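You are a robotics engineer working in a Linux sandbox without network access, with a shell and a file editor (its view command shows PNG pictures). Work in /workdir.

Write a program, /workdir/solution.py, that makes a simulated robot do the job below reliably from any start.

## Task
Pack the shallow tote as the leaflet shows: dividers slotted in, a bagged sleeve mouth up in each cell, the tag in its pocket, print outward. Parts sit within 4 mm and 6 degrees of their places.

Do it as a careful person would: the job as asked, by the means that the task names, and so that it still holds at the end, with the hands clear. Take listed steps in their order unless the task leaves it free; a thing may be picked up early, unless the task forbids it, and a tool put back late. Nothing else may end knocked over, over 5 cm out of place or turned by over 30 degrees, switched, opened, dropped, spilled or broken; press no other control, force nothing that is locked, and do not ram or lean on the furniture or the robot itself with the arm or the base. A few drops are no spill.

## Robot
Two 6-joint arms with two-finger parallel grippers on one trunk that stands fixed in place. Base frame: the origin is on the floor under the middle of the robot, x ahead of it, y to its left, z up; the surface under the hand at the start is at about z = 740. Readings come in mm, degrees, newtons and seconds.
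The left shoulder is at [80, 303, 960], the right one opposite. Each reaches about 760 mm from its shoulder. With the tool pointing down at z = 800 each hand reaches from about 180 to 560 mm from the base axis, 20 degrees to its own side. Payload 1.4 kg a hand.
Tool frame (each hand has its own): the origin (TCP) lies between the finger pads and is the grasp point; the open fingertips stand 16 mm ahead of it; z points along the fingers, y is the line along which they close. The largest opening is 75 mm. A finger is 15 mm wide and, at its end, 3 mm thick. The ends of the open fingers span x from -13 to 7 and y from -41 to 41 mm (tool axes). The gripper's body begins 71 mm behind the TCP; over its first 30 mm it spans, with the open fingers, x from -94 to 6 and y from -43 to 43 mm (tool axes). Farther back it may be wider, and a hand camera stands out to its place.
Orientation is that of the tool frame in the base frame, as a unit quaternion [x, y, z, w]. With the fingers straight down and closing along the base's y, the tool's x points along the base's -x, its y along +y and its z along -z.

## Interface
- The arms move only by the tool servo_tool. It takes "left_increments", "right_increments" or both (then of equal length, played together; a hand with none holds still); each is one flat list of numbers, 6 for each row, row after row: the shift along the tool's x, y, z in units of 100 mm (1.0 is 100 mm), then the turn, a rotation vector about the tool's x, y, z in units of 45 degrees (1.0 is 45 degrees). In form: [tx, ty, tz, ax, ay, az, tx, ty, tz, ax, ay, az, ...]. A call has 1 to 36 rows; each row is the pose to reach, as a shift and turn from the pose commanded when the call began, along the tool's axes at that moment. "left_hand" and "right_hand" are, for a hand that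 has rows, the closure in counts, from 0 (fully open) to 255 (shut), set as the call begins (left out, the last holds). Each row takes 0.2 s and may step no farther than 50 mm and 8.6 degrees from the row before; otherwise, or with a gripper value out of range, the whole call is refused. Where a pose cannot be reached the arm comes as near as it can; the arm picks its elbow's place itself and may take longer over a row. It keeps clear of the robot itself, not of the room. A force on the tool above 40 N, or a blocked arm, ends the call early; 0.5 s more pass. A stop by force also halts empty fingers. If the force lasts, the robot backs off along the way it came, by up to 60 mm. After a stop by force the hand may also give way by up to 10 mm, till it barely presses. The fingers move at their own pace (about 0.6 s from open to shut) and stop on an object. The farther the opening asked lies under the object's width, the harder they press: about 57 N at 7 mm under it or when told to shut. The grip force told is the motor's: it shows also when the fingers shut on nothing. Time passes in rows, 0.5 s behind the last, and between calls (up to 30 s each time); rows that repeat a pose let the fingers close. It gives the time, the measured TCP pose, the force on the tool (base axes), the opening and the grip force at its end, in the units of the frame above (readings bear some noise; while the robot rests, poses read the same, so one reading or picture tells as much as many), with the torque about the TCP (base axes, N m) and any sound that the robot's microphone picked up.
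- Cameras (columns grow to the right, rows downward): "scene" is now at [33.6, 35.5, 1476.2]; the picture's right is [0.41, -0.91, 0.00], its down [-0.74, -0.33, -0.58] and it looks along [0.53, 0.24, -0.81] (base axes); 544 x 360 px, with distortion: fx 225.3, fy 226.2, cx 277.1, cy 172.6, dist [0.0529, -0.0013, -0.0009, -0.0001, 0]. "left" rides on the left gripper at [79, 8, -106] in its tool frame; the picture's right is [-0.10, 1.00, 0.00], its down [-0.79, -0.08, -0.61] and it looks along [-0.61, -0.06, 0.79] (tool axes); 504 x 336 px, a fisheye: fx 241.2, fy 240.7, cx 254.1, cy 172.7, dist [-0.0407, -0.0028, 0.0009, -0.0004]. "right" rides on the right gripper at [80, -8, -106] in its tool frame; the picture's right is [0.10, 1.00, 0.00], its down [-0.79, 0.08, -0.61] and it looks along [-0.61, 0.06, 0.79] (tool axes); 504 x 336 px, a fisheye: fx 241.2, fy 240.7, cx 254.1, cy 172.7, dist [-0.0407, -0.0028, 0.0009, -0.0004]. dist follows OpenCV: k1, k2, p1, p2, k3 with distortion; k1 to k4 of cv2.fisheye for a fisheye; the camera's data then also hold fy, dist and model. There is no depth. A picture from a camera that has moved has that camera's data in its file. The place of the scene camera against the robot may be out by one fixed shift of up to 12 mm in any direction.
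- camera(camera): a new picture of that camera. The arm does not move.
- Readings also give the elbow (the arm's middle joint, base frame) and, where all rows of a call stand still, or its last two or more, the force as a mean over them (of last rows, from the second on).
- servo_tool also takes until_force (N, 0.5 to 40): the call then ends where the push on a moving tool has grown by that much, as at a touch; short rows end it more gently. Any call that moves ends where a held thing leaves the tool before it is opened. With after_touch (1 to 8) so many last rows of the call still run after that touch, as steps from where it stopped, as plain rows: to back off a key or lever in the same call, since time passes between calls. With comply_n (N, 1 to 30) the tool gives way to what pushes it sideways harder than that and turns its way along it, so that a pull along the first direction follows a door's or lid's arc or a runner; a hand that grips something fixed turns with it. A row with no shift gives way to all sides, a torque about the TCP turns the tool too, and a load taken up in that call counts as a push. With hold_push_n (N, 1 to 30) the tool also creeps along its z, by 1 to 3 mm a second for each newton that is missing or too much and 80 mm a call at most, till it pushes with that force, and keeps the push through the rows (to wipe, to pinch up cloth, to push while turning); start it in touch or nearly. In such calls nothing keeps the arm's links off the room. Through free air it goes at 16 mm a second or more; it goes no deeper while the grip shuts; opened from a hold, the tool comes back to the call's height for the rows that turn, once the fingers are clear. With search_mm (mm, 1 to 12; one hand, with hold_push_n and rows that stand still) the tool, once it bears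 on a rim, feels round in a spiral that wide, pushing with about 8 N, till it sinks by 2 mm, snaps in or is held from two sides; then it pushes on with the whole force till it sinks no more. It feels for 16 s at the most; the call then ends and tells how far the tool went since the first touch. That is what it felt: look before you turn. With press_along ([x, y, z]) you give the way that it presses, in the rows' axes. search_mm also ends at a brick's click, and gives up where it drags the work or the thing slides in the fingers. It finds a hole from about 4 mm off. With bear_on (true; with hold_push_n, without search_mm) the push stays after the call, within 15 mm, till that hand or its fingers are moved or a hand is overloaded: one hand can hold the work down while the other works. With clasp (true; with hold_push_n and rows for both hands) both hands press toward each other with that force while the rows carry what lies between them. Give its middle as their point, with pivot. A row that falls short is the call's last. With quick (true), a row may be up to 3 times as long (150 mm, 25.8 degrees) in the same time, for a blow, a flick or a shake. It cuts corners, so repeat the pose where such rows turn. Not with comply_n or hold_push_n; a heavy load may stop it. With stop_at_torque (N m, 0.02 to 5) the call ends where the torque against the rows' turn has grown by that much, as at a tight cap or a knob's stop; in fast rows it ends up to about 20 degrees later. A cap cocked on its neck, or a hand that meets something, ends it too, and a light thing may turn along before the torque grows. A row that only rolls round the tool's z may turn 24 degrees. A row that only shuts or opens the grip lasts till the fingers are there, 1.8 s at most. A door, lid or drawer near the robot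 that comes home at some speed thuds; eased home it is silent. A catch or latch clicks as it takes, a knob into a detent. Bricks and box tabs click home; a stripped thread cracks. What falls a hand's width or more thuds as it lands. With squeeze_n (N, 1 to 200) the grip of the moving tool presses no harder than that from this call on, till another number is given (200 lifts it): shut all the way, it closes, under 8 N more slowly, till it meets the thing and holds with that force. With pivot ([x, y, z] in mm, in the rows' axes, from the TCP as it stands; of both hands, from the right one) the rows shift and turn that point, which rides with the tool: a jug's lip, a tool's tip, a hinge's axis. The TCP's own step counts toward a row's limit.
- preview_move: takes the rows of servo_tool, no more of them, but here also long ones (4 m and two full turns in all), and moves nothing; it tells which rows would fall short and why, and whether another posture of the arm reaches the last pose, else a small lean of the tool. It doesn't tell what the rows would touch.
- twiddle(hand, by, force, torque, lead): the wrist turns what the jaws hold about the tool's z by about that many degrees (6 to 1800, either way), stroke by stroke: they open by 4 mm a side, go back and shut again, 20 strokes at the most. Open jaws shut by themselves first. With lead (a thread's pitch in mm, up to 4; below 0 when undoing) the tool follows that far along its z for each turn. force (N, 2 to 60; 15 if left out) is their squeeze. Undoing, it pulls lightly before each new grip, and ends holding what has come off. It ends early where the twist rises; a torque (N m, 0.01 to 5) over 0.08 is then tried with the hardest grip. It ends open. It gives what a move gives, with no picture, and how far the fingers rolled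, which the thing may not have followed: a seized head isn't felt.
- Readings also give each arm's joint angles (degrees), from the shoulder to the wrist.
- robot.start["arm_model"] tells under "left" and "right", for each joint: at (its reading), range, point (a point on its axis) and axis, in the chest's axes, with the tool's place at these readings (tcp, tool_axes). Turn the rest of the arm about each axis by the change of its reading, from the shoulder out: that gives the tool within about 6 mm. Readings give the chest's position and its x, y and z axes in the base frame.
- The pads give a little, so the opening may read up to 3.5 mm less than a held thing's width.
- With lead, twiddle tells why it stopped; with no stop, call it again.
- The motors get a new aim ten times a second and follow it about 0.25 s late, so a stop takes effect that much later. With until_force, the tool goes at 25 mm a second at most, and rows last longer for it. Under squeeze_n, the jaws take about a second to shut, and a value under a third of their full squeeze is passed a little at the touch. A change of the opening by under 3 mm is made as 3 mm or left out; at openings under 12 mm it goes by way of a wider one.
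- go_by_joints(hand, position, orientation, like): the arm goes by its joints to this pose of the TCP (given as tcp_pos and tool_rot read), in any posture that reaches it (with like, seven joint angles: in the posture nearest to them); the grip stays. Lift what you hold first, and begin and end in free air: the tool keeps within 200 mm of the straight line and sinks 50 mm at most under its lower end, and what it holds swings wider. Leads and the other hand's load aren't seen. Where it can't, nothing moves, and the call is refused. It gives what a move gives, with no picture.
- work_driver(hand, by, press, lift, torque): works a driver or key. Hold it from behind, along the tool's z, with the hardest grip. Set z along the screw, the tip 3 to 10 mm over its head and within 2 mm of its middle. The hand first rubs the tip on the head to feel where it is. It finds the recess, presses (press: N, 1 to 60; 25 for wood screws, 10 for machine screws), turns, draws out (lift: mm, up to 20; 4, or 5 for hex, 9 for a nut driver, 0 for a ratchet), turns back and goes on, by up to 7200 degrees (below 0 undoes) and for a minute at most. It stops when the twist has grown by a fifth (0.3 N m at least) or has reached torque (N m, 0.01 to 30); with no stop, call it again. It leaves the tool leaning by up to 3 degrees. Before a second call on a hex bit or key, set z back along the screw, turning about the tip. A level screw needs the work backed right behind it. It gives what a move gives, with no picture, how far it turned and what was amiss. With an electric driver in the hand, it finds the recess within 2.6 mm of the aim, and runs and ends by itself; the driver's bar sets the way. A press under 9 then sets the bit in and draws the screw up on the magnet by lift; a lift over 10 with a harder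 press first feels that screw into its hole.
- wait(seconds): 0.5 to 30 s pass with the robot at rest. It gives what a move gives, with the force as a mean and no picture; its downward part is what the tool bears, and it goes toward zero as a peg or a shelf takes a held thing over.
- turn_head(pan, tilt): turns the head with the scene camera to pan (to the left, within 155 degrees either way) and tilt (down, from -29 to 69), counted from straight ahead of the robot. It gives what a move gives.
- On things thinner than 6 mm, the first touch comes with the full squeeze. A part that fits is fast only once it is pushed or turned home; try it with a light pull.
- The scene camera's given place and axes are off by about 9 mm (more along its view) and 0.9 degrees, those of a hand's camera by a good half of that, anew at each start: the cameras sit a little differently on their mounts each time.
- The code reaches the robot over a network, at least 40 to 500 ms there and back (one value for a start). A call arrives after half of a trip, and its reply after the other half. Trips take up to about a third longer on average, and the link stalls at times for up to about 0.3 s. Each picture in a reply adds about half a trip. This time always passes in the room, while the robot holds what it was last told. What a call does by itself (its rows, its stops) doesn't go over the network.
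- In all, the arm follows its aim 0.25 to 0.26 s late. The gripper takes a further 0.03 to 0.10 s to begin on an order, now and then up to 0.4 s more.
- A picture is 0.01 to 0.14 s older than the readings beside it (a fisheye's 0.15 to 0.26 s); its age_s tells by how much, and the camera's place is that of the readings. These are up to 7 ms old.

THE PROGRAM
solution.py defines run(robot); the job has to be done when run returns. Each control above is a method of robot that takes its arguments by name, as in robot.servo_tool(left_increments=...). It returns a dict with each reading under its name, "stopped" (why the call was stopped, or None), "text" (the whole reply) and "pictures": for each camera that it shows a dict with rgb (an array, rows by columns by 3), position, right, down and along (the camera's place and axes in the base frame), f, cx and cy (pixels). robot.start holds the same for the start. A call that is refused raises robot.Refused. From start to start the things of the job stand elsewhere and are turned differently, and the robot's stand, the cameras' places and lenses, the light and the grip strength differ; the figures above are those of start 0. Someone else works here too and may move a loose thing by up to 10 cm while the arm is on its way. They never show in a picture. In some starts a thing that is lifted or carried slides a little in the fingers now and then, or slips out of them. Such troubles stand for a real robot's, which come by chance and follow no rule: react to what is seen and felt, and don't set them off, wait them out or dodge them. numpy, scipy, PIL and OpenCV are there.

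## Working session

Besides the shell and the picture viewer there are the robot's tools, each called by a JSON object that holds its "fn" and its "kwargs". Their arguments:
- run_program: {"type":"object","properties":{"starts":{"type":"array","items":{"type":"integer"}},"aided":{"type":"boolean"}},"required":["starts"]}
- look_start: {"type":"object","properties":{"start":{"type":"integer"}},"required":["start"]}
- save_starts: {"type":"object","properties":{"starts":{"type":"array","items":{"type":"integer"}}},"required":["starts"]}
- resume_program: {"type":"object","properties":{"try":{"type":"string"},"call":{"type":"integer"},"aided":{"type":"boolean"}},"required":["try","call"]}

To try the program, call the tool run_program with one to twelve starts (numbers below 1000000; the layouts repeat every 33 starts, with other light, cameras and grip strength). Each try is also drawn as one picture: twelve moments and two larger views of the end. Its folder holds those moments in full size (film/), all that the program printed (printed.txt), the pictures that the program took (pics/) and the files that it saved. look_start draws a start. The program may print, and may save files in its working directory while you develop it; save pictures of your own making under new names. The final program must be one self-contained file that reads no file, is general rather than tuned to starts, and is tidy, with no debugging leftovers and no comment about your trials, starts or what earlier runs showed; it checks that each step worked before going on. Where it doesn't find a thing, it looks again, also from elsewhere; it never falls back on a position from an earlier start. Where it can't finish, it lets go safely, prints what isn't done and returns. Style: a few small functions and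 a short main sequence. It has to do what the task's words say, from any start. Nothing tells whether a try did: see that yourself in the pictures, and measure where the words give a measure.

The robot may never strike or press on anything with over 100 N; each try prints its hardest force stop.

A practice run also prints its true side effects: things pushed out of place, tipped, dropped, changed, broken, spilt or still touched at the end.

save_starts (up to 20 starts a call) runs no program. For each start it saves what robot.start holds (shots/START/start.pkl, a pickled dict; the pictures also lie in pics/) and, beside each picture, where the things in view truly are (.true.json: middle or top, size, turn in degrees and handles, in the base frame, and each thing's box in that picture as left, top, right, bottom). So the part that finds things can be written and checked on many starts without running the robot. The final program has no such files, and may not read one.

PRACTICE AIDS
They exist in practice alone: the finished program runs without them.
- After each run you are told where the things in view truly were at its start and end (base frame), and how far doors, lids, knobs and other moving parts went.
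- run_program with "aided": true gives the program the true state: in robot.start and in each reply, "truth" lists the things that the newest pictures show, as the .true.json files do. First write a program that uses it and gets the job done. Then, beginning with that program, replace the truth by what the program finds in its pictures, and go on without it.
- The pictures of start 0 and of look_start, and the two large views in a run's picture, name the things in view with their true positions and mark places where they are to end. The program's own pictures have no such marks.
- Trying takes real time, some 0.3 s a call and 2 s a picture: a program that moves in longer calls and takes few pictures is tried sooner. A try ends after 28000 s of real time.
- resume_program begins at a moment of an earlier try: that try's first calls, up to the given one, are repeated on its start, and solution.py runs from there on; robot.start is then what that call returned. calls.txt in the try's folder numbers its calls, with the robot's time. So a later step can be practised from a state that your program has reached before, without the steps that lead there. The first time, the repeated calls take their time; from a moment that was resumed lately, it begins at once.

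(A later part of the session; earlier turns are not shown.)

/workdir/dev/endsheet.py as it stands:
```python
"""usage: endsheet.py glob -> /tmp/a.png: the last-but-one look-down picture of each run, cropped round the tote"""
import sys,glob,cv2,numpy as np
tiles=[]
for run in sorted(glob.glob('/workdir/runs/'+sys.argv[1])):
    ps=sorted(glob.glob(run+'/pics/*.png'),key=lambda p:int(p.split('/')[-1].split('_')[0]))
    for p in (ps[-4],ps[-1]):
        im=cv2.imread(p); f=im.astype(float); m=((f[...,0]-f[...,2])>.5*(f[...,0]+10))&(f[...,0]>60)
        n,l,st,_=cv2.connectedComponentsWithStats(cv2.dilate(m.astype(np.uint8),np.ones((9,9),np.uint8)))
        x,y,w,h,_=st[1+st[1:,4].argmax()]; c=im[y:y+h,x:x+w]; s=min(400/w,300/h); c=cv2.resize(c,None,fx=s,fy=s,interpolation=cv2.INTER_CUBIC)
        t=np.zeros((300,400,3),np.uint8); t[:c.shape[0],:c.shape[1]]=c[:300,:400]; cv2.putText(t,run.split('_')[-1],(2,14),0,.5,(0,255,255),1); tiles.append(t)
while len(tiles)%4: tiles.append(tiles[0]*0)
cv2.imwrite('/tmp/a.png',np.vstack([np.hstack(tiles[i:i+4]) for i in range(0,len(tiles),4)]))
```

View /tmp/a.png

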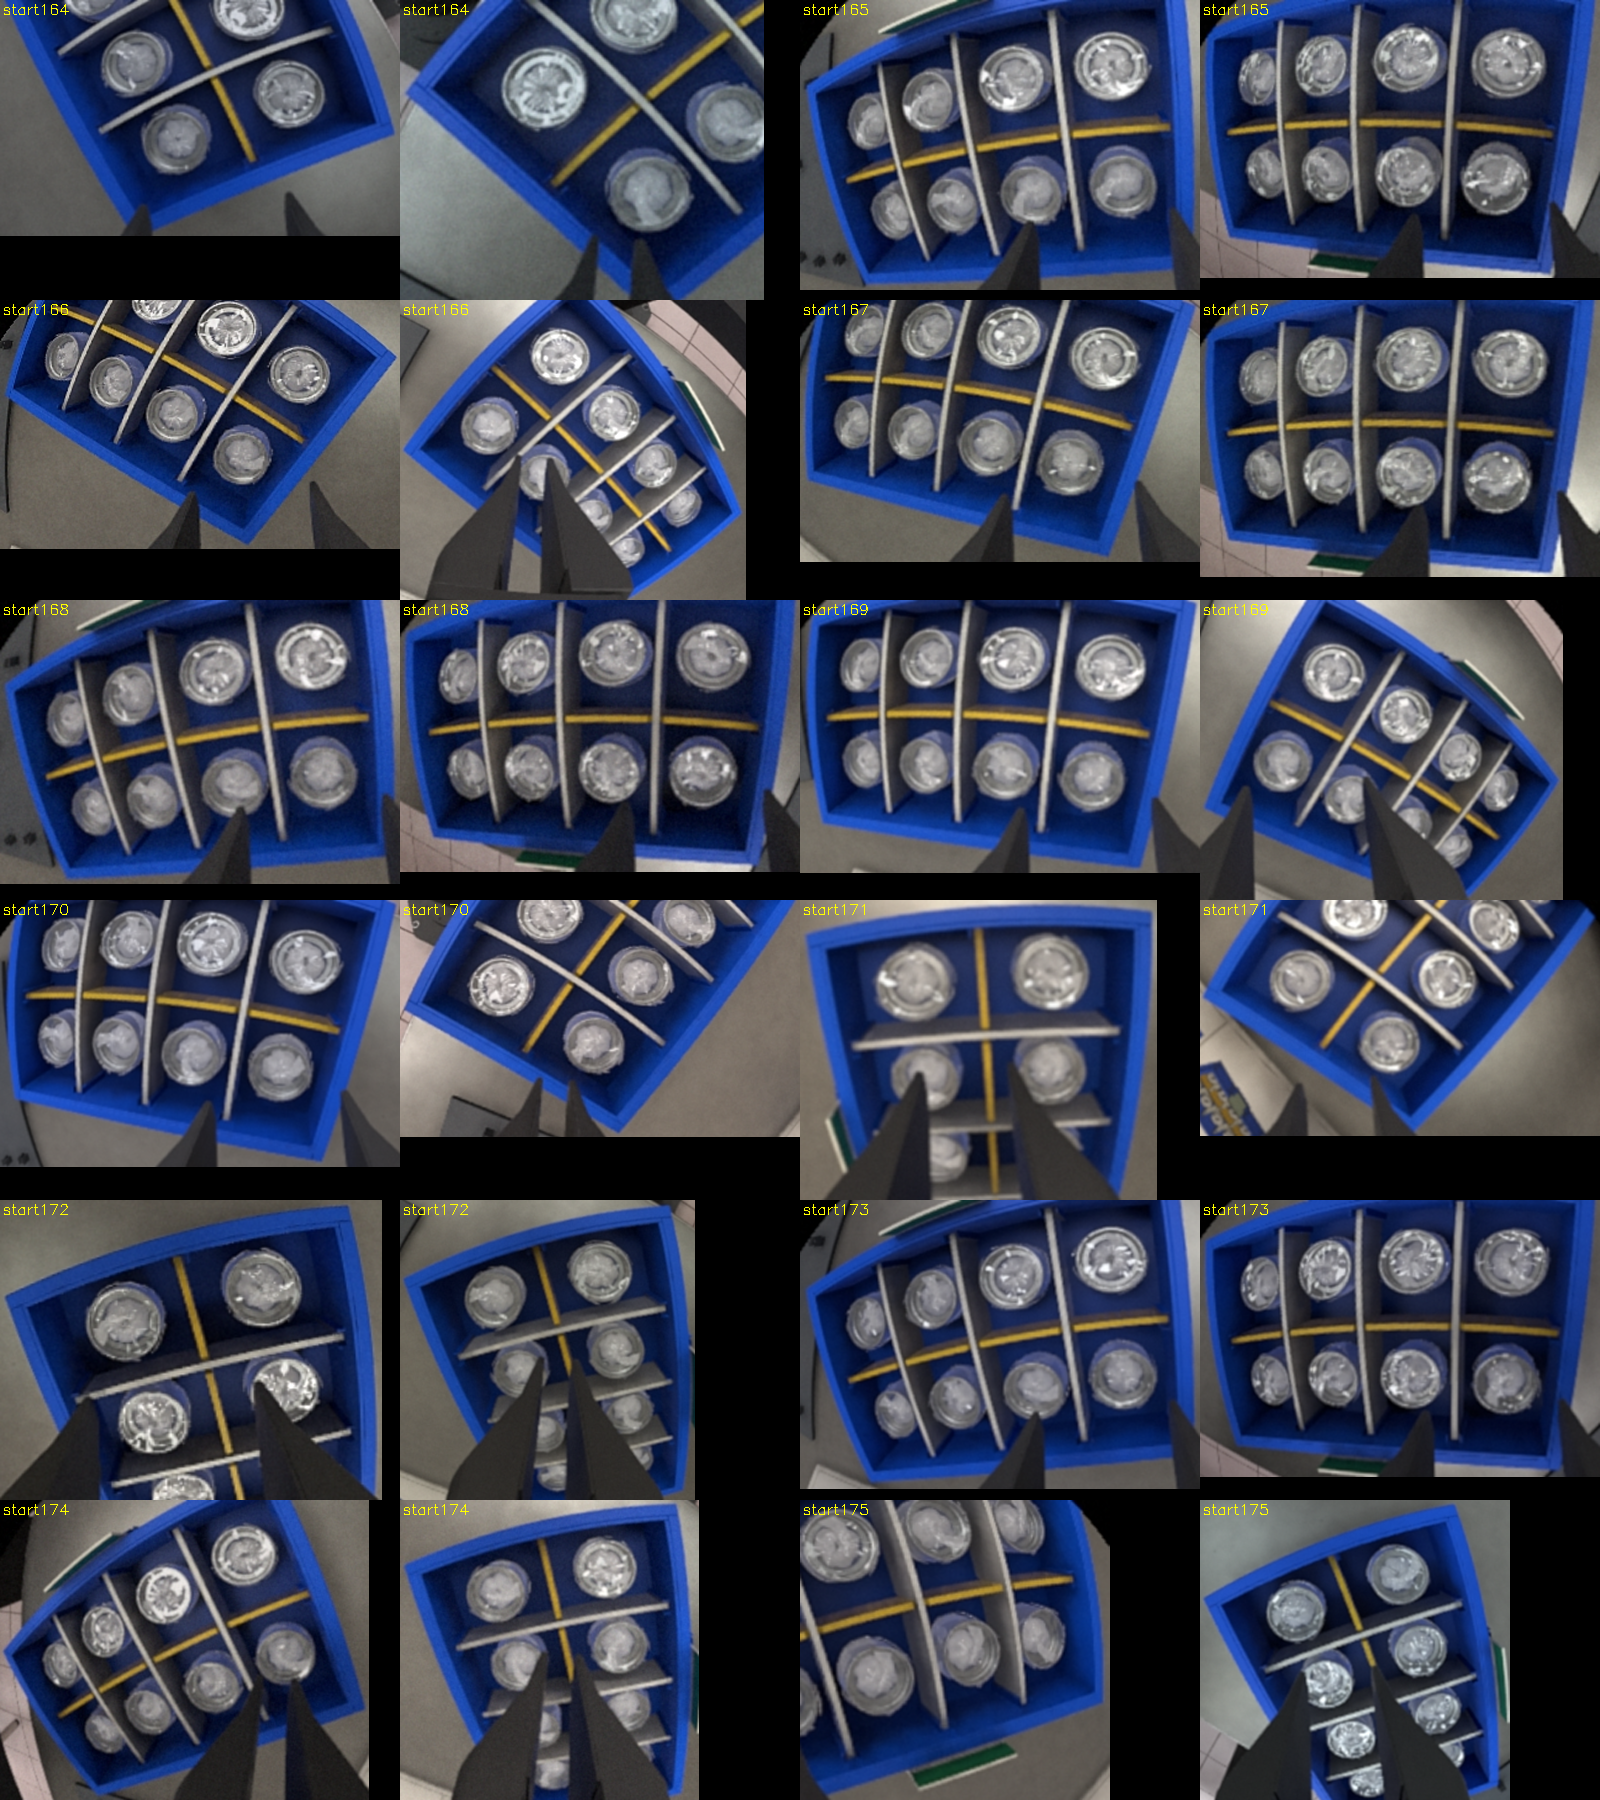

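{"fn": "run_program", "kwargs": {"starts": [176,177,178,179,180,181,182,183,184]}}

```text
start 176: the program ran to its end; ended at 641 s after 391 calls; force stops 0; side effects: none; picture: runs/048_start176/film.png
truly, at the start (base frame, mm): shallow blue tote middle [451.0, 150.0, 770.0], turned -90.0 degrees; long divider middle [450.0, -134.0, 768.0], turned 18.0 degrees; cross divider middle [513.0, -164.0, 768.0], turned 18.0 degrees; cross divider middle [528.0, -210.0, 768.0], turned 18.0 degrees; cross divider middle [543.0, -255.0, 768.0], turned 18.0 degrees; green tote tag middle [375.0, -272.0, 783.0], turned -72.0 degrees; small bagged sleeve middle [646.0, 301.0, 755.0], turned -137.0 degrees; small bagged sleeve middle [476.0, 402.0, 755.0], turned -163.0 degrees; small bagged sleeve middle [632.0, 519.0, 755.0], turned -45.0 degrees; small bagged sleeve middle [281.0, 186.0, 755.0], turned -91.0 degrees; small bagged sleeve middle [369.0, 356.0, 755.0], turned -107.0 degrees; small bagged sleeve middle [323.0, 583.0, 755.0], turned -82.0 degrees; small bagged sleeve middle [608.0, 149.0, 755.0], turned 10.0 degrees; small bagged sleeve middle [495.0, 497.0, 755.0], turned 149.0 degrees; yellow grease tin middle [365.0, -695.0, 755.0], turned -100.0 degrees; divider stand middle [471.0, -203.0, 753.0], turned -72.0 degrees
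truly, at the end (base frame, mm): shallow blue tote middle [413.0, 104.0, 770.0], turned -76.0 degrees; long divider middle [417.0, 105.0, 764.0], turned 104.0 degrees; cross divider middle [416.0, 105.0, 764.0], turned 14.0 degrees; cross divider middle [400.0, 172.0, 764.0], turned 14.0 degrees; cross divider middle [433.0, 38.0, 764.0], turned 14.0 degrees; green tote tag middle [318.0, 82.0, 785.0], turned -76.0 degrees; small bagged sleeve middle [380.0, 59.0, 759.0], turned 133.0 degrees; small bagged sleeve middle [451.0, 147.0, 759.0], turned 105.0 degrees; small bagged sleeve middle [364.0, 127.0, 759.0], turned -150.0 degrees; small bagged sleeve middle [483.0, 14.0, 759.0], turned -77.0 degrees; small bagged sleeve middle [348.0, 194.0, 759.0], turned 115.0 degrees; small bagged sleeve middle [467.0, 82.0, 759.0], turned 142.0 degrees; small bagged sleeve middle [399.0, -8.0, 759.0], turned -36.0 degrees; small bagged sleeve middle [436.0, 215.0, 759.0], turned 58.0 degrees; yellow grease tin middle [365.0, -695.0, 755.0], turned -100.0 degrees; blue bearing box middle [320.0, -790.0, 751.0], turned -84.0 degrees
Setback: a sleeve is not where it was.

start 177: the program ran to its end; ended at 620 s after 319 calls; force stops 0; side effects: none; picture: runs/048_start177/film.png
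truly, at the start (base frame, mm): shallow blue tote middle [469.0, 78.0, 770.0], turned -168.0 degrees; long divider middle [450.0, -128.0, 768.0], turned -11.0 degrees; cross divider middle [490.0, -185.0, 768.0], turned -11.0 degrees; cross divider middle [481.0, -232.0, 768.0], turned -11.0 degrees; cross divider middle [472.0, -279.0, 768.0], turned -11.0 degrees; green tote tag middle [317.0, -212.0, 783.0], turned -101.0 degrees; small bagged sleeve middle [358.0, 306.0, 755.0], turned 71.0 degrees; small bagged sleeve middle [553.0, 467.0, 755.0], turned -84.0 degrees; small bagged sleeve middle [397.0, 661.0, 755.0], turned -12.0 degrees; small bagged sleeve middle [292.0, 537.0, 755.0], turned -34.0 degrees; small bagged sleeve middle [424.0, 475.0, 755.0], turned 13.0 degrees; small bagged sleeve middle [549.0, 316.0, 755.0], turned 39.0 degrees; small bagged sleeve middle [274.0, 319.0, 755.0], turned 141.0 degrees; small bagged sleeve middle [442.0, 365.0, 755.0], turned 67.0 degrees; divider stand middle [434.0, -199.0, 753.0], turned -101.0 degrees; yellow grease tin middle [365.0, -695.0, 755.0], turned -100.0 degrees
truly, at the end (base frame, mm): shallow blue tote middle [441.0, 101.0, 770.0], turned -73.0 degrees; long divider middle [444.0, 102.0, 764.0], turned 107.0 degrees; cross divider middle [444.0, 101.0, 764.0], turned -163.0 degrees; cross divider middle [423.0, 168.0, 764.0], turned 17.0 degrees; cross divider middle [465.0, 36.0, 764.0], turned 17.0 degrees; green tote tag middle [347.0, 72.0, 785.0], turned -73.0 degrees; small bagged sleeve middle [411.0, 54.0, 759.0], turned -2.0 degrees; small bagged sleeve middle [456.0, 214.0, 759.0], turned -157.0 degrees; small bagged sleeve middle [477.0, 148.0, 759.0], turned -116.0 degrees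; small bagged sleeve middle [393.0, 121.0, 759.0], turned -152.0 degrees; small bagged sleeve middle [516.0, 17.0, 759.0], turned -74.0 degrees; small bagged sleeve middle [498.0, 82.0, 759.0], turned -19.0 degrees; small bagged sleeve middle [432.0, -10.0, 759.0], turned -6.0 degrees; small bagged sleeve middle [371.0, 187.0, 759.0], turned -21.0 degrees; yellow grease tin middle [365.0, -695.0, 755.0], turned -100.0 degrees; blue bearing box middle [320.0, -790.0, 751.0], turned -84.0 degrees

start 178: the program ran to its end; ended at 840 s after 388 calls; force stops 0; side effects: none; picture: runs/048_start178/film.png
truly, at the start (base frame, mm): shallow blue tote middle [513.0, -11.0, 770.0], turned 65.0 degrees; long divider middle [467.0, -247.0, 768.0], turned -1.0 degrees; cross divider middle [516.0, -296.0, 768.0], turned -1.0 degrees; cross divider middle [516.0, -344.0, 768.0], turned -1.0 degrees; cross divider middle [515.0, -392.0, 768.0], turned -1.0 degrees; green tote tag middle [351.0, -353.0, 783.0], turned -91.0 degrees; small bagged sleeve middle [396.0, 260.0, 755.0], turned 1.0 degrees; small bagged sleeve middle [433.0, 373.0, 755.0], turned 151.0 degrees; small bagged sleeve middle [310.0, 193.0, 755.0], turned -101.0 degrees; small bagged sleeve middle [323.0, 308.0, 755.0], turned -163.0 degrees; small bagged sleeve middle [658.0, 264.0, 755.0], turned 100.0 degrees; small bagged sleeve middle [479.0, 243.0, 755.0], turned -77.0 degrees; small bagged sleeve middle [572.0, 216.0, 755.0], turned 0.0 degrees; small bagged sleeve middle [633.0, 367.0, 755.0], turned 64.0 degrees; divider stand middle [464.0, -319.0, 753.0], turned -91.0 degrees
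truly, at the end (base frame, mm): shallow blue tote middle [477.0, 17.0, 770.0], turned 43.0 degrees; long divider middle [475.0, 20.0, 764.0], turned 43.0 degrees; cross divider middle [475.0, 19.0, 764.0], turned -47.0 degrees; cross divider middle [425.0, -28.0, 764.0], turned -47.0 degrees; cross divider middle [526.0, 66.0, 764.0], turned -47.0 degrees; green tote tag middle [545.0, -55.0, 785.0], turned 43.0 degrees; small bagged sleeve middle [521.0, 124.0, 759.0], turned -135.0 degrees; small bagged sleeve middle [471.0, 76.0, 759.0], turned 0.0 degrees; small bagged sleeve middle [429.0, -81.0, 759.0], turned 168.0 degrees; small bagged sleeve middle [480.0, -35.0, 759.0], turned 46.0 degrees; small bagged sleeve middle [532.0, 12.0, 759.0], turned -21.0 degrees; small bagged sleeve middle [420.0, 29.0, 759.0], turned 148.0 degrees; small bagged sleeve middle [369.0, -18.0, 759.0], turned -135.0 degrees; small bagged sleeve middle [583.0, 59.0, 759.0], turned -72.0 degrees

start 179: the program ran to its end; ended at 676 s after 409 calls; force stops 0; side effects: none; picture: runs/048_start179/film.png
truly, at the start (base frame, mm): shallow blue tote middle [535.0, -31.0, 770.0], turned 88.0 degrees; long divider middle [487.0, -279.0, 768.0], turned 21.0 degrees; cross divider middle [551.0, -306.0, 768.0], turned 21.0 degrees; cross divider middle [568.0, -351.0, 768.0], turned 21.0 degrees; cross divider middle [585.0, -396.0, 768.0], turned 21.0 degrees; green tote tag middle [418.0, -420.0, 783.0], turned -69.0 degrees; small bagged sleeve middle [366.0, 129.0, 755.0], turned 83.0 degrees; small bagged sleeve middle [440.0, 281.0, 755.0], turned 17.0 degrees; small bagged sleeve middle [634.0, 306.0, 755.0], turned 41.0 degrees; small bagged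 sleeve middle [353.0, -47.0, 755.0], turned -73.0 degrees; small bagged sleeve middle [685.0, 395.0, 755.0], turned -109.0 degrees; small bagged sleeve middle [526.0, 302.0, 755.0], turned -123.0 degrees; small bagged sleeve middle [399.0, 461.0, 755.0], turned -143.0 degrees; small bagged sleeve middle [449.0, 190.0, 755.0], turned 115.0 degrees; divider stand middle [511.0, -348.0, 753.0], turned -69.0 degrees
truly, at the end (base frame, mm): shallow blue tote middle [460.0, 98.0, 770.0], turned 29.0 degrees; long divider middle [459.0, 101.0, 764.0], turned 29.0 degrees; cross divider middle [459.0, 101.0, 764.0], turned -62.0 degrees; cross divider middle [398.0, 68.0, 764.0], turned -62.0 degrees; cross divider middle [520.0, 134.0, 764.0], turned -62.0 degrees; green tote tag middle [508.0, 12.0, 785.0], turned 29.0 degrees; small bagged sleeve middle [388.0, 13.0, 759.0], turned 152.0 degrees; small bagged sleeve middle [467.0, 157.0, 759.0], turned 29.0 degrees; small bagged sleeve middle [571.0, 112.0, 759.0], turned 54.0 degrees; small bagged sleeve middle [346.0, 90.0, 759.0], turned -45.0 degrees; small bagged sleeve middle [509.0, 78.0, 759.0], turned -97.0 degrees; small bagged sleeve middle [407.0, 124.0, 759.0], turned -34.0 degrees; small bagged sleeve middle [528.0, 191.0, 759.0], turned -146.0 degrees; small bagged sleeve middle [450.0, 45.0, 759.0], turned 142.0 degrees; yellow grease tin middle [415.0, -845.0, 755.0], turned -100.0 degrees
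Setback: a sleeve is not where it was.
Setback: what the left hand held has slipped out.

start 180: the program ran to its end; ended at 561 s after 333 calls; force stops 0; side effects: none; picture: runs/048_start180/film.png
truly, at the start (base frame, mm): shallow blue tote middle [339.0, -46.0, 770.0], turned -79.0 degrees; long divider middle [482.0, -262.0, 768.0], turned 0.0 degrees; cross divider middle [531.0, -311.0, 768.0], turned 0.0 degrees; cross divider middle [531.0, -359.0, 768.0], turned 0.0 degrees; cross divider middle [530.0, -407.0, 768.0], turned 0.0 degrees; green tote tag middle [366.0, -369.0, 783.0], turned -90.0 degrees; small bagged sleeve middle [492.0, 474.0, 755.0], turned 170.0 degrees; small bagged sleeve middle [243.0, 388.0, 755.0], turned -150.0 degrees; small bagged sleeve middle [293.0, 535.0, 755.0], turned 62.0 degrees; small bagged sleeve middle [570.0, 278.0, 755.0], turned 71.0 degrees; small bagged sleeve middle [418.0, 335.0, 755.0], turned 12.0 degrees; small bagged sleeve middle [537.0, 171.0, 755.0], turned -57.0 degrees; small bagged sleeve middle [233.0, 202.0, 755.0], turned 135.0 degrees; small bagged sleeve middle [419.0, 201.0, 755.0], turned -100.0 degrees; divider stand middle [479.0, -334.0, 753.0], turned -90.0 degrees
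truly, at the end (base frame, mm): shallow blue tote middle [339.0, -47.0, 770.0], turned -79.0 degrees; long divider middle [343.0, -46.0, 764.0], turned 101.0 degrees; cross divider middle [343.0, -46.0, 764.0], turned 11.0 degrees; cross divider middle [330.0, 22.0, 764.0], turned 11.0 degrees; cross divider middle [357.0, -114.0, 764.0], turned 11.0 degrees; green tote tag middle [243.0, -66.0, 785.0], turned -79.0 degrees; small bagged sleeve middle [394.0, -72.0, 759.0], turned 61.0 degrees; small bagged sleeve middle [307.0, -90.0, 759.0], turned 57.0 degrees; small bagged sleeve middle [281.0, 47.0, 759.0], turned -60.0 degrees; small bagged sleeve middle [368.0, 64.0, 759.0], turned 8.0 degrees; small bagged sleeve middle [294.0, -20.0, 759.0], turned -61.0 degrees; small bagged sleeve middle [379.0, -3.0, 759.0], turned -105.0 degrees; small bagged sleeve middle [319.0, -156.0, 759.0], turned -153.0 degrees; small bagged sleeve middle [405.0, -140.0, 759.0], turned -148.0 degrees; yellow grease tin middle [315.0, -845.0, 755.0], turned -100.0 degrees; blue bearing box middle [270.0, -940.0, 751.0], turned -84.0 degrees
Setback: a sleeve is not where it was.

start 181: the program ran to its end; ended at 560 s after 345 calls; force stops 0; side effects: none; picture: runs/048_start181/film.png
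truly, at the start (base frame, mm): shallow blue tote middle [539.0, -44.0, 770.0], turned -6.0 degrees; long divider middle [456.0, -271.0, 768.0], turned 12.0 degrees; cross divider middle [515.0, -307.0, 768.0], turned 12.0 degrees; cross divider middle [525.0, -354.0, 768.0], turned 12.0 degrees; cross divider middle [535.0, -401.0, 768.0], turned 12.0 degrees; green tote tag middle [365.0, -399.0, 783.0], turned -78.0 degrees; small bagged sleeve middle [459.0, 260.0, 755.0], turned 89.0 degrees; small bagged sleeve middle [402.0, 175.0, 755.0], turned -23.0 degrees; small bagged sleeve middle [340.0, 271.0, 755.0], turned 47.0 degrees; small bagged sleeve middle [380.0, 361.0, 755.0], turned 69.0 degrees; small bagged sleeve middle [665.0, 198.0, 755.0], turned 76.0 degrees; small bagged sleeve middle [381.0, 459.0, 755.0], turned 98.0 degrees; small bagged sleeve middle [493.0, 348.0, 755.0], turned -114.0 degrees; small bagged sleeve middle [629.0, 411.0, 755.0], turned -93.0 degrees; divider stand middle [468.0, -342.0, 753.0], turned -78.0 degrees
truly, at the end (base frame, mm): shallow blue tote middle [454.0, 73.0, 770.0], turned -15.0 degrees; long divider middle [455.0, 77.0, 764.0], turned -15.0 degrees; cross divider middle [455.0, 77.0, 764.0], turned 75.0 degrees; cross divider middle [388.0, 95.0, 764.0], turned 75.0 degrees; cross divider middle [522.0, 60.0, 764.0], turned 75.0 degrees; green tote tag middle [429.0, -22.0, 785.0], turned -15.0 degrees; small bagged sleeve middle [501.0, 111.0, 759.0], turned 74.0 degrees; small bagged sleeve middle [366.0, 146.0, 759.0], turned 97.0 degrees; small bagged sleeve middle [411.0, 43.0, 759.0], turned 32.0 degrees; small bagged sleeve middle [343.0, 61.0, 759.0], turned 39.0 degrees; small bagged sleeve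 middle [478.0, 24.0, 759.0], turned 61.0 degrees; small bagged sleeve middle [566.0, 94.0, 759.0], turned 68.0 degrees; small bagged sleeve middle [432.0, 129.0, 759.0], turned -130.0 degrees; small bagged sleeve middle [543.0, 6.0, 759.0], turned -138.0 degrees; yellow grease tin middle [415.0, -845.0, 755.0], turned -100.0 degrees

start 182: the program ran to its end; ended at 606 s after 366 calls; force stops 0; side effects: none; picture: runs/048_start182/film.png
truly, at the start (base frame, mm): shallow blue tote middle [432.0, 53.0, 770.0], turned -90.0 degrees; long divider middle [433.0, -197.0, 768.0], turned 14.0 degrees; cross divider middle [493.0, -231.0, 768.0], turned 14.0 degrees; cross divider middle [505.0, -277.0, 768.0], turned 14.0 degrees; cross divider middle [517.0, -324.0, 768.0], turned 14.0 degrees; green tote tag middle [348.0, -329.0, 783.0], turned -76.0 degrees; small bagged sleeve middle [485.0, 397.0, 755.0], turned 179.0 degrees; small bagged sleeve middle [394.0, 295.0, 755.0], turned 122.0 degrees; small bagged sleeve middle [294.0, 524.0, 755.0], turned 5.0 degrees; small bagged sleeve middle [257.0, 371.0, 755.0], turned -65.0 degrees; small bagged sleeve middle [282.0, 134.0, 755.0], turned -106.0 degrees; small bagged sleeve middle [597.0, 266.0, 755.0], turned 86.0 degrees; small bagged sleeve middle [615.0, 78.0, 755.0], turned -33.0 degrees; small bagged sleeve middle [386.0, 568.0, 755.0], turned 86.0 degrees; divider stand middle [448.0, -267.0, 753.0], turned -76.0 degrees; yellow grease tin middle [365.0, -795.0, 755.0], turned -100.0 degrees
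truly, at the end (base frame, mm): shallow blue tote middle [436.0, 53.0, 770.0], turned -90.0 degrees; long divider middle [440.0, 53.0, 764.0], turned 90.0 degrees; cross divider middle [440.0, 53.0, 764.0], turned 0.0 degrees; cross divider middle [440.0, 122.0, 764.0], turned 0.0 degrees; cross divider middle [440.0, -16.0, 764.0], turned 0.0 degrees; green tote tag middle [339.0, 52.0, 785.0], turned -90.0 degrees; small bagged sleeve middle [485.0, 90.0, 759.0], turned 58.0 degrees; small bagged sleeve middle [485.0, -50.0, 759.0], turned 45.0 degrees; small bagged sleeve middle [397.0, 159.0, 759.0], turned -132.0 degrees; small bagged sleeve middle [397.0, 19.0, 759.0], turned 143.0 degrees; small bagged sleeve middle [396.0, 87.0, 759.0], turned -62.0 degrees; small bagged sleeve middle [484.0, 157.0, 759.0], turned 11.0 degrees; small bagged sleeve middle [398.0, -50.0, 759.0], turned -124.0 degrees; small bagged sleeve middle [485.0, 20.0, 759.0], turned -18.0 degrees; yellow grease tin middle [365.0, -795.0, 755.0], turned -100.0 degrees; blue bearing box middle [320.0, -890.0, 751.0], turned -84.0 degrees
Setback: what the left hand held has slipped out.

start 183: the program ran to its end; ended at 942 s after 429 calls; force stops 0; side effects: none; picture: runs/048_start183/film.png
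truly, at the start (base frame, mm): shallow blue tote middle [467.0, -85.0, 770.0], turned -16.0 degrees; long divider middle [474.0, -288.0, 768.0], turned -7.0 degrees; cross divider middle [517.0, -342.0, 768.0], turned -7.0 degrees; cross divider middle [511.0, -390.0, 768.0], turned -7.0 degrees; cross divider middle [504.0, -437.0, 768.0], turned -7.0 degrees; green tote tag middle [346.0, -379.0, 783.0], turned -97.0 degrees; small bagged sleeve middle [534.0, 493.0, 755.0], turned 114.0 degrees; small bagged sleeve middle [397.0, 309.0, 755.0], turned 125.0 degrees; small bagged sleeve middle [291.0, 132.0, 755.0], turned -50.0 degrees; small bagged sleeve middle [469.0, 208.0, 755.0], turned -136.0 degrees; small bagged sleeve middle [532.0, 381.0, 755.0], turned -97.0 degrees; small bagged sleeve middle [378.0, 475.0, 755.0], turned -2.0 degrees; small bagged sleeve middle [628.0, 196.0, 755.0], turned -99.0 degrees; small bagged sleeve middle [414.0, 114.0, 755.0], turned 134.0 degrees; divider stand middle [462.0, -359.0, 753.0], turned -97.0 degrees
truly, at the end (base frame, mm): shallow blue tote middle [419.0, 3.0, 770.0], turned 19.0 degrees; long divider middle [417.0, 7.0, 764.0], turned 19.0 degrees; cross divider middle [417.0, 7.0, 764.0], turned 109.0 degrees; cross divider middle [352.0, -16.0, 764.0], turned 109.0 degrees; cross divider middle [482.0, 29.0, 764.0], turned 109.0 degrees; green tote tag middle [451.0, -90.0, 785.0], turned 19.0 degrees; small bagged sleeve middle [305.0, 16.0, 759.0], turned 120.0 degrees; small bagged sleeve middle [333.0, -69.0, 759.0], turned 143.0 degrees; small bagged sleeve middle [463.0, -24.0, 759.0], turned -92.0 degrees; small bagged sleeve middle [435.0, 59.0, 759.0], turned -103.0 degrees; small bagged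 sleeve middle [369.0, 38.0, 759.0], turned -79.0 degrees; small bagged sleeve middle [501.0, 85.0, 759.0], turned -13.0 degrees; small bagged sleeve middle [530.0, -2.0, 759.0], turned -112.0 degrees; small bagged sleeve middle [398.0, -47.0, 759.0], turned 168.0 degrees; yellow grease tin middle [365.0, -845.0, 755.0], turned -100.0 degrees
Setback: what the left hand held has slipped out.

start 184: the program ran to its end; ended at 695 s after 393 calls; force stops 0; side effects: none; picture: runs/048_start184/film.png
truly, at the start (base frame, mm): shallow blue tote middle [342.0, 149.0, 770.0], turned 94.0 degrees; long divider middle [453.0, -122.0, 768.0], turned -3.0 degrees; cross divider middle [501.0, -173.0, 768.0], turned -3.0 degrees; cross divider middle [498.0, -221.0, 768.0], turned -3.0 degrees; cross divider middle [495.0, -269.0, 768.0], turned -3.0 degrees; green tote tag middle [333.0, -223.0, 783.0], turned -93.0 degrees; small bagged sleeve middle [423.0, 360.0, 755.0], turned 19.0 degrees; small bagged sleeve middle [309.0, 378.0, 755.0], turned -13.0 degrees; small bagged sleeve middle [521.0, 500.0, 755.0], turned 127.0 degrees; small bagged sleeve middle [265.0, 600.0, 755.0], turned 158.0 degrees; small bagged sleeve middle [427.0, 554.0, 755.0], turned -26.0 degrees; small bagged sleeve middle [296.0, 462.0, 755.0], turned -73.0 degrees; small bagged sleeve middle [557.0, 129.0, 755.0], turned -43.0 degrees; small bagged sleeve middle [621.0, 345.0, 755.0], turned -108.0 degrees; divider stand middle [447.0, -194.0, 753.0], turned -93.0 degrees; yellow grease tin middle [315.0, -745.0, 755.0], turned -100.0 degrees
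truly, at the end (base frame, mm): shallow blue tote middle [421.0, 56.0, 770.0], turned 4.0 degrees; long divider middle [420.0, 59.0, 764.0], turned 4.0 degrees; cross divider middle [421.0, 59.0, 764.0], turned 95.0 degrees; cross divider middle [352.0, 54.0, 764.0], turned 94.0 degrees; cross divider middle [489.0, 64.0, 764.0], turned 94.0 degrees; green tote tag middle [429.0, -42.0, 785.0], turned 4.0 degrees; small bagged sleeve middle [319.0, 7.0, 759.0], turned 25.0 degrees; small bagged sleeve middle [527.0, 23.0, 759.0], turned -82.0 degrees; small bagged sleeve middle [452.0, 107.0, 759.0], turned 118.0 degrees; small bagged sleeve middle [389.0, 13.0, 759.0], turned 119.0 degrees; small bagged sleeve middle [520.0, 114.0, 759.0], turned -50.0 degrees; small bagged sleeve middle [457.0, 18.0, 759.0], turned -97.0 degrees; small bagged sleeve middle [313.0, 96.0, 759.0], turned -51.0 degrees; small bagged sleeve middle [383.0, 101.0, 759.0], turned -87.0 degrees; yellow grease tin middle [315.0, -745.0, 755.0], turned -100.0 degrees; blue bearing box middle [270.0, -840.0, 751.0], turned -84.0 degrees
Setback: the sleeve is not in the middle of its seat.
Setback: something is in the way of the left hand.
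```

```bash
cd /workdir; cmp solution.py dev/solution_v8.py && echo same; python dev/endcheck.py <<'E'
176|413 104 -76|417 105 104|416 105 14 400 172 14 433 38 14|318 82 -76|380 59 451 147 364 127 483 14 348 194 467 82 399 -8 436 215
177|441 101 -73|444 102 107|444 101 -163 423 168 17 465 36 17|347 72 -73|411 54 456 214 477 148 393 121 516 17 498 82 432 -10 371 187
178|477 17 43|475 20 43|475 19 -47 425 -28 -47 526 66 -47|545 -55 43|521 124 471 76 429 -81 480 -35 532 12 420 29 369 -18 583 59
179|460 98 29|459 101 29|459 101 -62 398 68 -62 520 134 -62|508 12 29|388 13 467 157 571 112 346 90 509 78 407 124 528 191 450 45
180|339 -47 -79|343 -46 101|343 -46 11 330 22 11 357 -114 11|243 -66 -79|394 -72 307 -90 281 47 368 64 294 -20 379 -3 319 -156 405 -140
181|454 73 -15|455 77 -15|455 77 75 388 95 75 522 60 75|429 -22 -15|501 111 366 146 411 43 343 61 478 24 566 94 432 129 543 6
182|436 53 -90|440 53 90|440 53 0 440 122 0 440 -16 0|339 52 -90|485 90 485 -50 397 159 397 19 396 87 484 157 398 -50 485 20
183|419 3 19|417 7 19|417 7 109 352 -16 109 482 29 109|451 -90 19|305 16 333 -69 463 -24 435 59 369 38 501 85 530 -2 398 -47
184|421 56 4|420 59 4|421 59 95 352 54 94 489 64 94|429 -42 4|319 7 527 23 452 107 389 13 520 114 457 18 313 96 383 101
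E
python dev/endsheet.py '048*'; cat dev/endcheck.py
```

```text
same
176 worst 2.7 mm, 0 deg: 0.1 0.9 0.2 0.6 1.8 2.7 2.3 1.5 2.4 1.2 1.4 1.3 2.0
177 worst 2.6 mm, 0 deg: 0.8 1.4 1.7 0.2 0.3 2.6 1.2 0.3 1.4 2.2 0.6 0.7 1.8
178 worst 2.6 mm, 0 deg: 0.7 1.2 1.5 1.6 1.0 1.2 1.8 2.6 1.3 2.4 1.3 1.2 2.4
179 worst 1.9 mm, 1 deg: 1.1 1.1 0.3 1.9 0.4 1.1 0.4 1.1 0.5 1.5 0.8 0.6 1.0
180 worst 1.8 mm, 0 deg: 0.2 0.2 0.6 0.9 0.5 0.9 1.8 1.6 1.3 1.6 1.4 0.8 1.5
181 worst 1.5 mm, 0 deg: 0.1 0.1 0.5 1.0 0.4 1.1 0.8 0.8 0.2 1.5 1.5 1.2 1.4
182 worst 2.7 mm, 0 deg: 0.0 0.0 0.0 0.0 1.6 2.5 1.1 2.5 1.6 0.7 0.5 2.7 1.6
183 worst 2.3 mm, 0 deg: 0.7 0.7 0.6 1.0 0.2 1.0 0.9 1.8 1.4 1.6 2.3 0.8 1.6
184 worst 2.7 mm, 1 deg: 1.2 1.0 1.2 1.0 1.2 1.7 0.6 0.2 0.5 2.7 1.2 1.4 1.0
"""stdin lines: start | tote x y yaw | long x y yaw | 3 x (cross x y yaw) | tag x y yaw | 8 x (sleeve x y)"""
import sys, numpy as np
seats=dict(long=[(0,0)],cross=[(0,0),(69,0),(-69,0)],tag=[(0,-102.2)],sleeve=[(x,y) for x in(-104,-34.5,34.5,104) for y in(-44.5,44.5)])
for line in sys.stdin:
    if not line.strip(): continue
    f=[np.array(p.split(),float) for p in line.split('|')]
    x,y,a=f[1]; c,s=np.cos(np.radians(a)),np.sin(np.radians(a)); R=np.array([[c,-s],[s,c]]); o=np.array([x,y])+R@[0,4]
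    out=[];worst=0;wa=0
    for name,rows,k,turn,mod in(('long',f[2],3,0,180),('cross',f[3],3,90,180),('tag',f[4],3,0,360),('sleeve',f[5],2,0,0)):
        used=set()
        for r in rows.reshape(-1,k):
            p=R.T@(r[:2]-o); d=np.linalg.norm(np.array(seats[name])-p,axis=1); used.add(d.argmin()); out.append('%.1f'%d.min()); worst=max(worst,d.min())
            if mod: wa=max(wa,abs((r[2]-a-turn+mod/2)%mod-mod/2))
        assert len(used)==len(seats[name]),(f[0],name)
    print(int(f[0][0]),'worst %.1f mm, %d deg:'%(worst,wa),' '.join(out))
```

View /tmp/a.png

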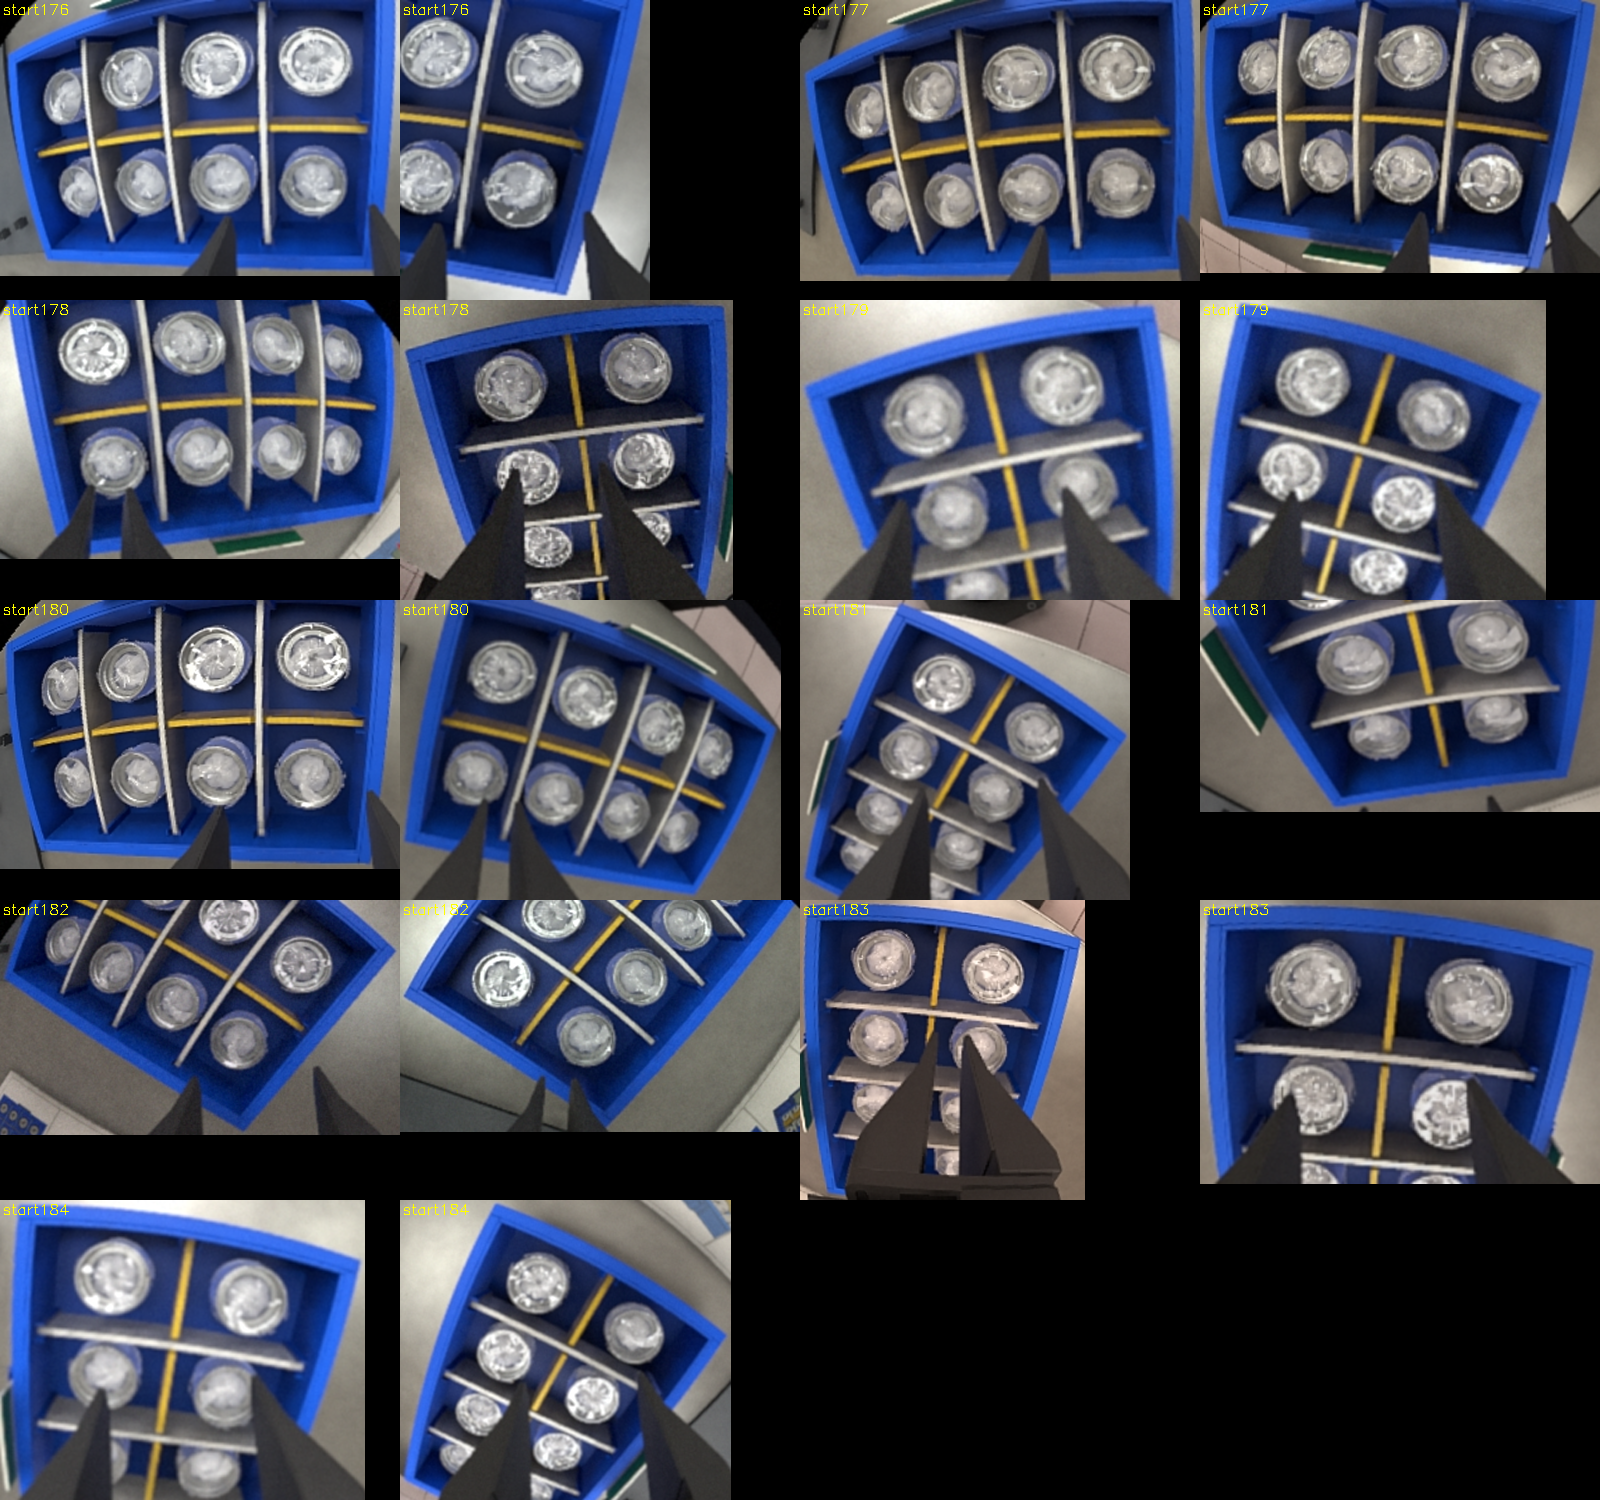

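```bash
cd /workdir; cat dev/endsheet.py; ls -d */ | head -30; wc -l solution.py; grep -n "open(\|truth\|pickle\|imwrite" solution.py | head
```

```text
"""usage: endsheet.py glob -> /tmp/a.png: the last-but-one look-down picture of each run, cropped round the tote"""
import sys,glob,cv2,numpy as np
tiles=[]
for run in sorted(glob.glob('/workdir/runs/'+sys.argv[1])):
    ps=sorted(glob.glob(run+'/pics/*.png'),key=lambda p:int(p.split('/')[-1].split('_')[0]))
    for p in (ps[-4],ps[-1]):
        im=cv2.imread(p); f=im.astype(float); m=((f[...,0]-f[...,2])>.5*(f[...,0]+10))&(f[...,0]>60)
        n,l,st,_=cv2.connectedComponentsWithStats(cv2.dilate(m.astype(np.uint8),np.ones((9,9),np.uint8)))
        x,y,w,h,_=st[1+st[1:,4].argmax()]; c=im[y:y+h,x:x+w]; s=min(400/w,300/h); c=cv2.resize(c,None,fx=s,fy=s,interpolation=cv2.INTER_CUBIC)
        t=np.zeros((300,400,3),np.uint8); t[:c.shape[0],:c.shape[1]]=c[:300,:400]; cv2.putText(t,run.split('_')[-1],(2,14),0,.5,(0,255,255),1); tiles.append(t)
while len(tiles)%4: tiles.append(tiles[0]*0)
cv2.imwrite('/tmp/a.png',np.vstack([np.hstack(tiles[i:i+4]) for i in range(0,len(tiles),4)]))
dev/
pics/
runs/
shots/
src/
start0/
1925 solution.py
```

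```bash
cd /workdir; ls -d runs/04[678]* | wc -l; for d in runs/04[678]*; do sed 's/[0-9]\+/N/g' $d/printed.txt; done | sort | uniq -c | sort -rn | head -30; echo; grep -il "slip" runs/04[678]*/printed.txt | wc -l
```

```text
33
     14 Setback: what the left hand held has slipped out.
      7 Setback: a sleeve is not where it was.
      4 Setback: the sleeve's seat is out of reach.
      4 Setback: the sleeve is not in the middle of its seat.
      2 Setback: the stand is not where it was.
      2 Setback: something is in the way of the left hand.

12
```

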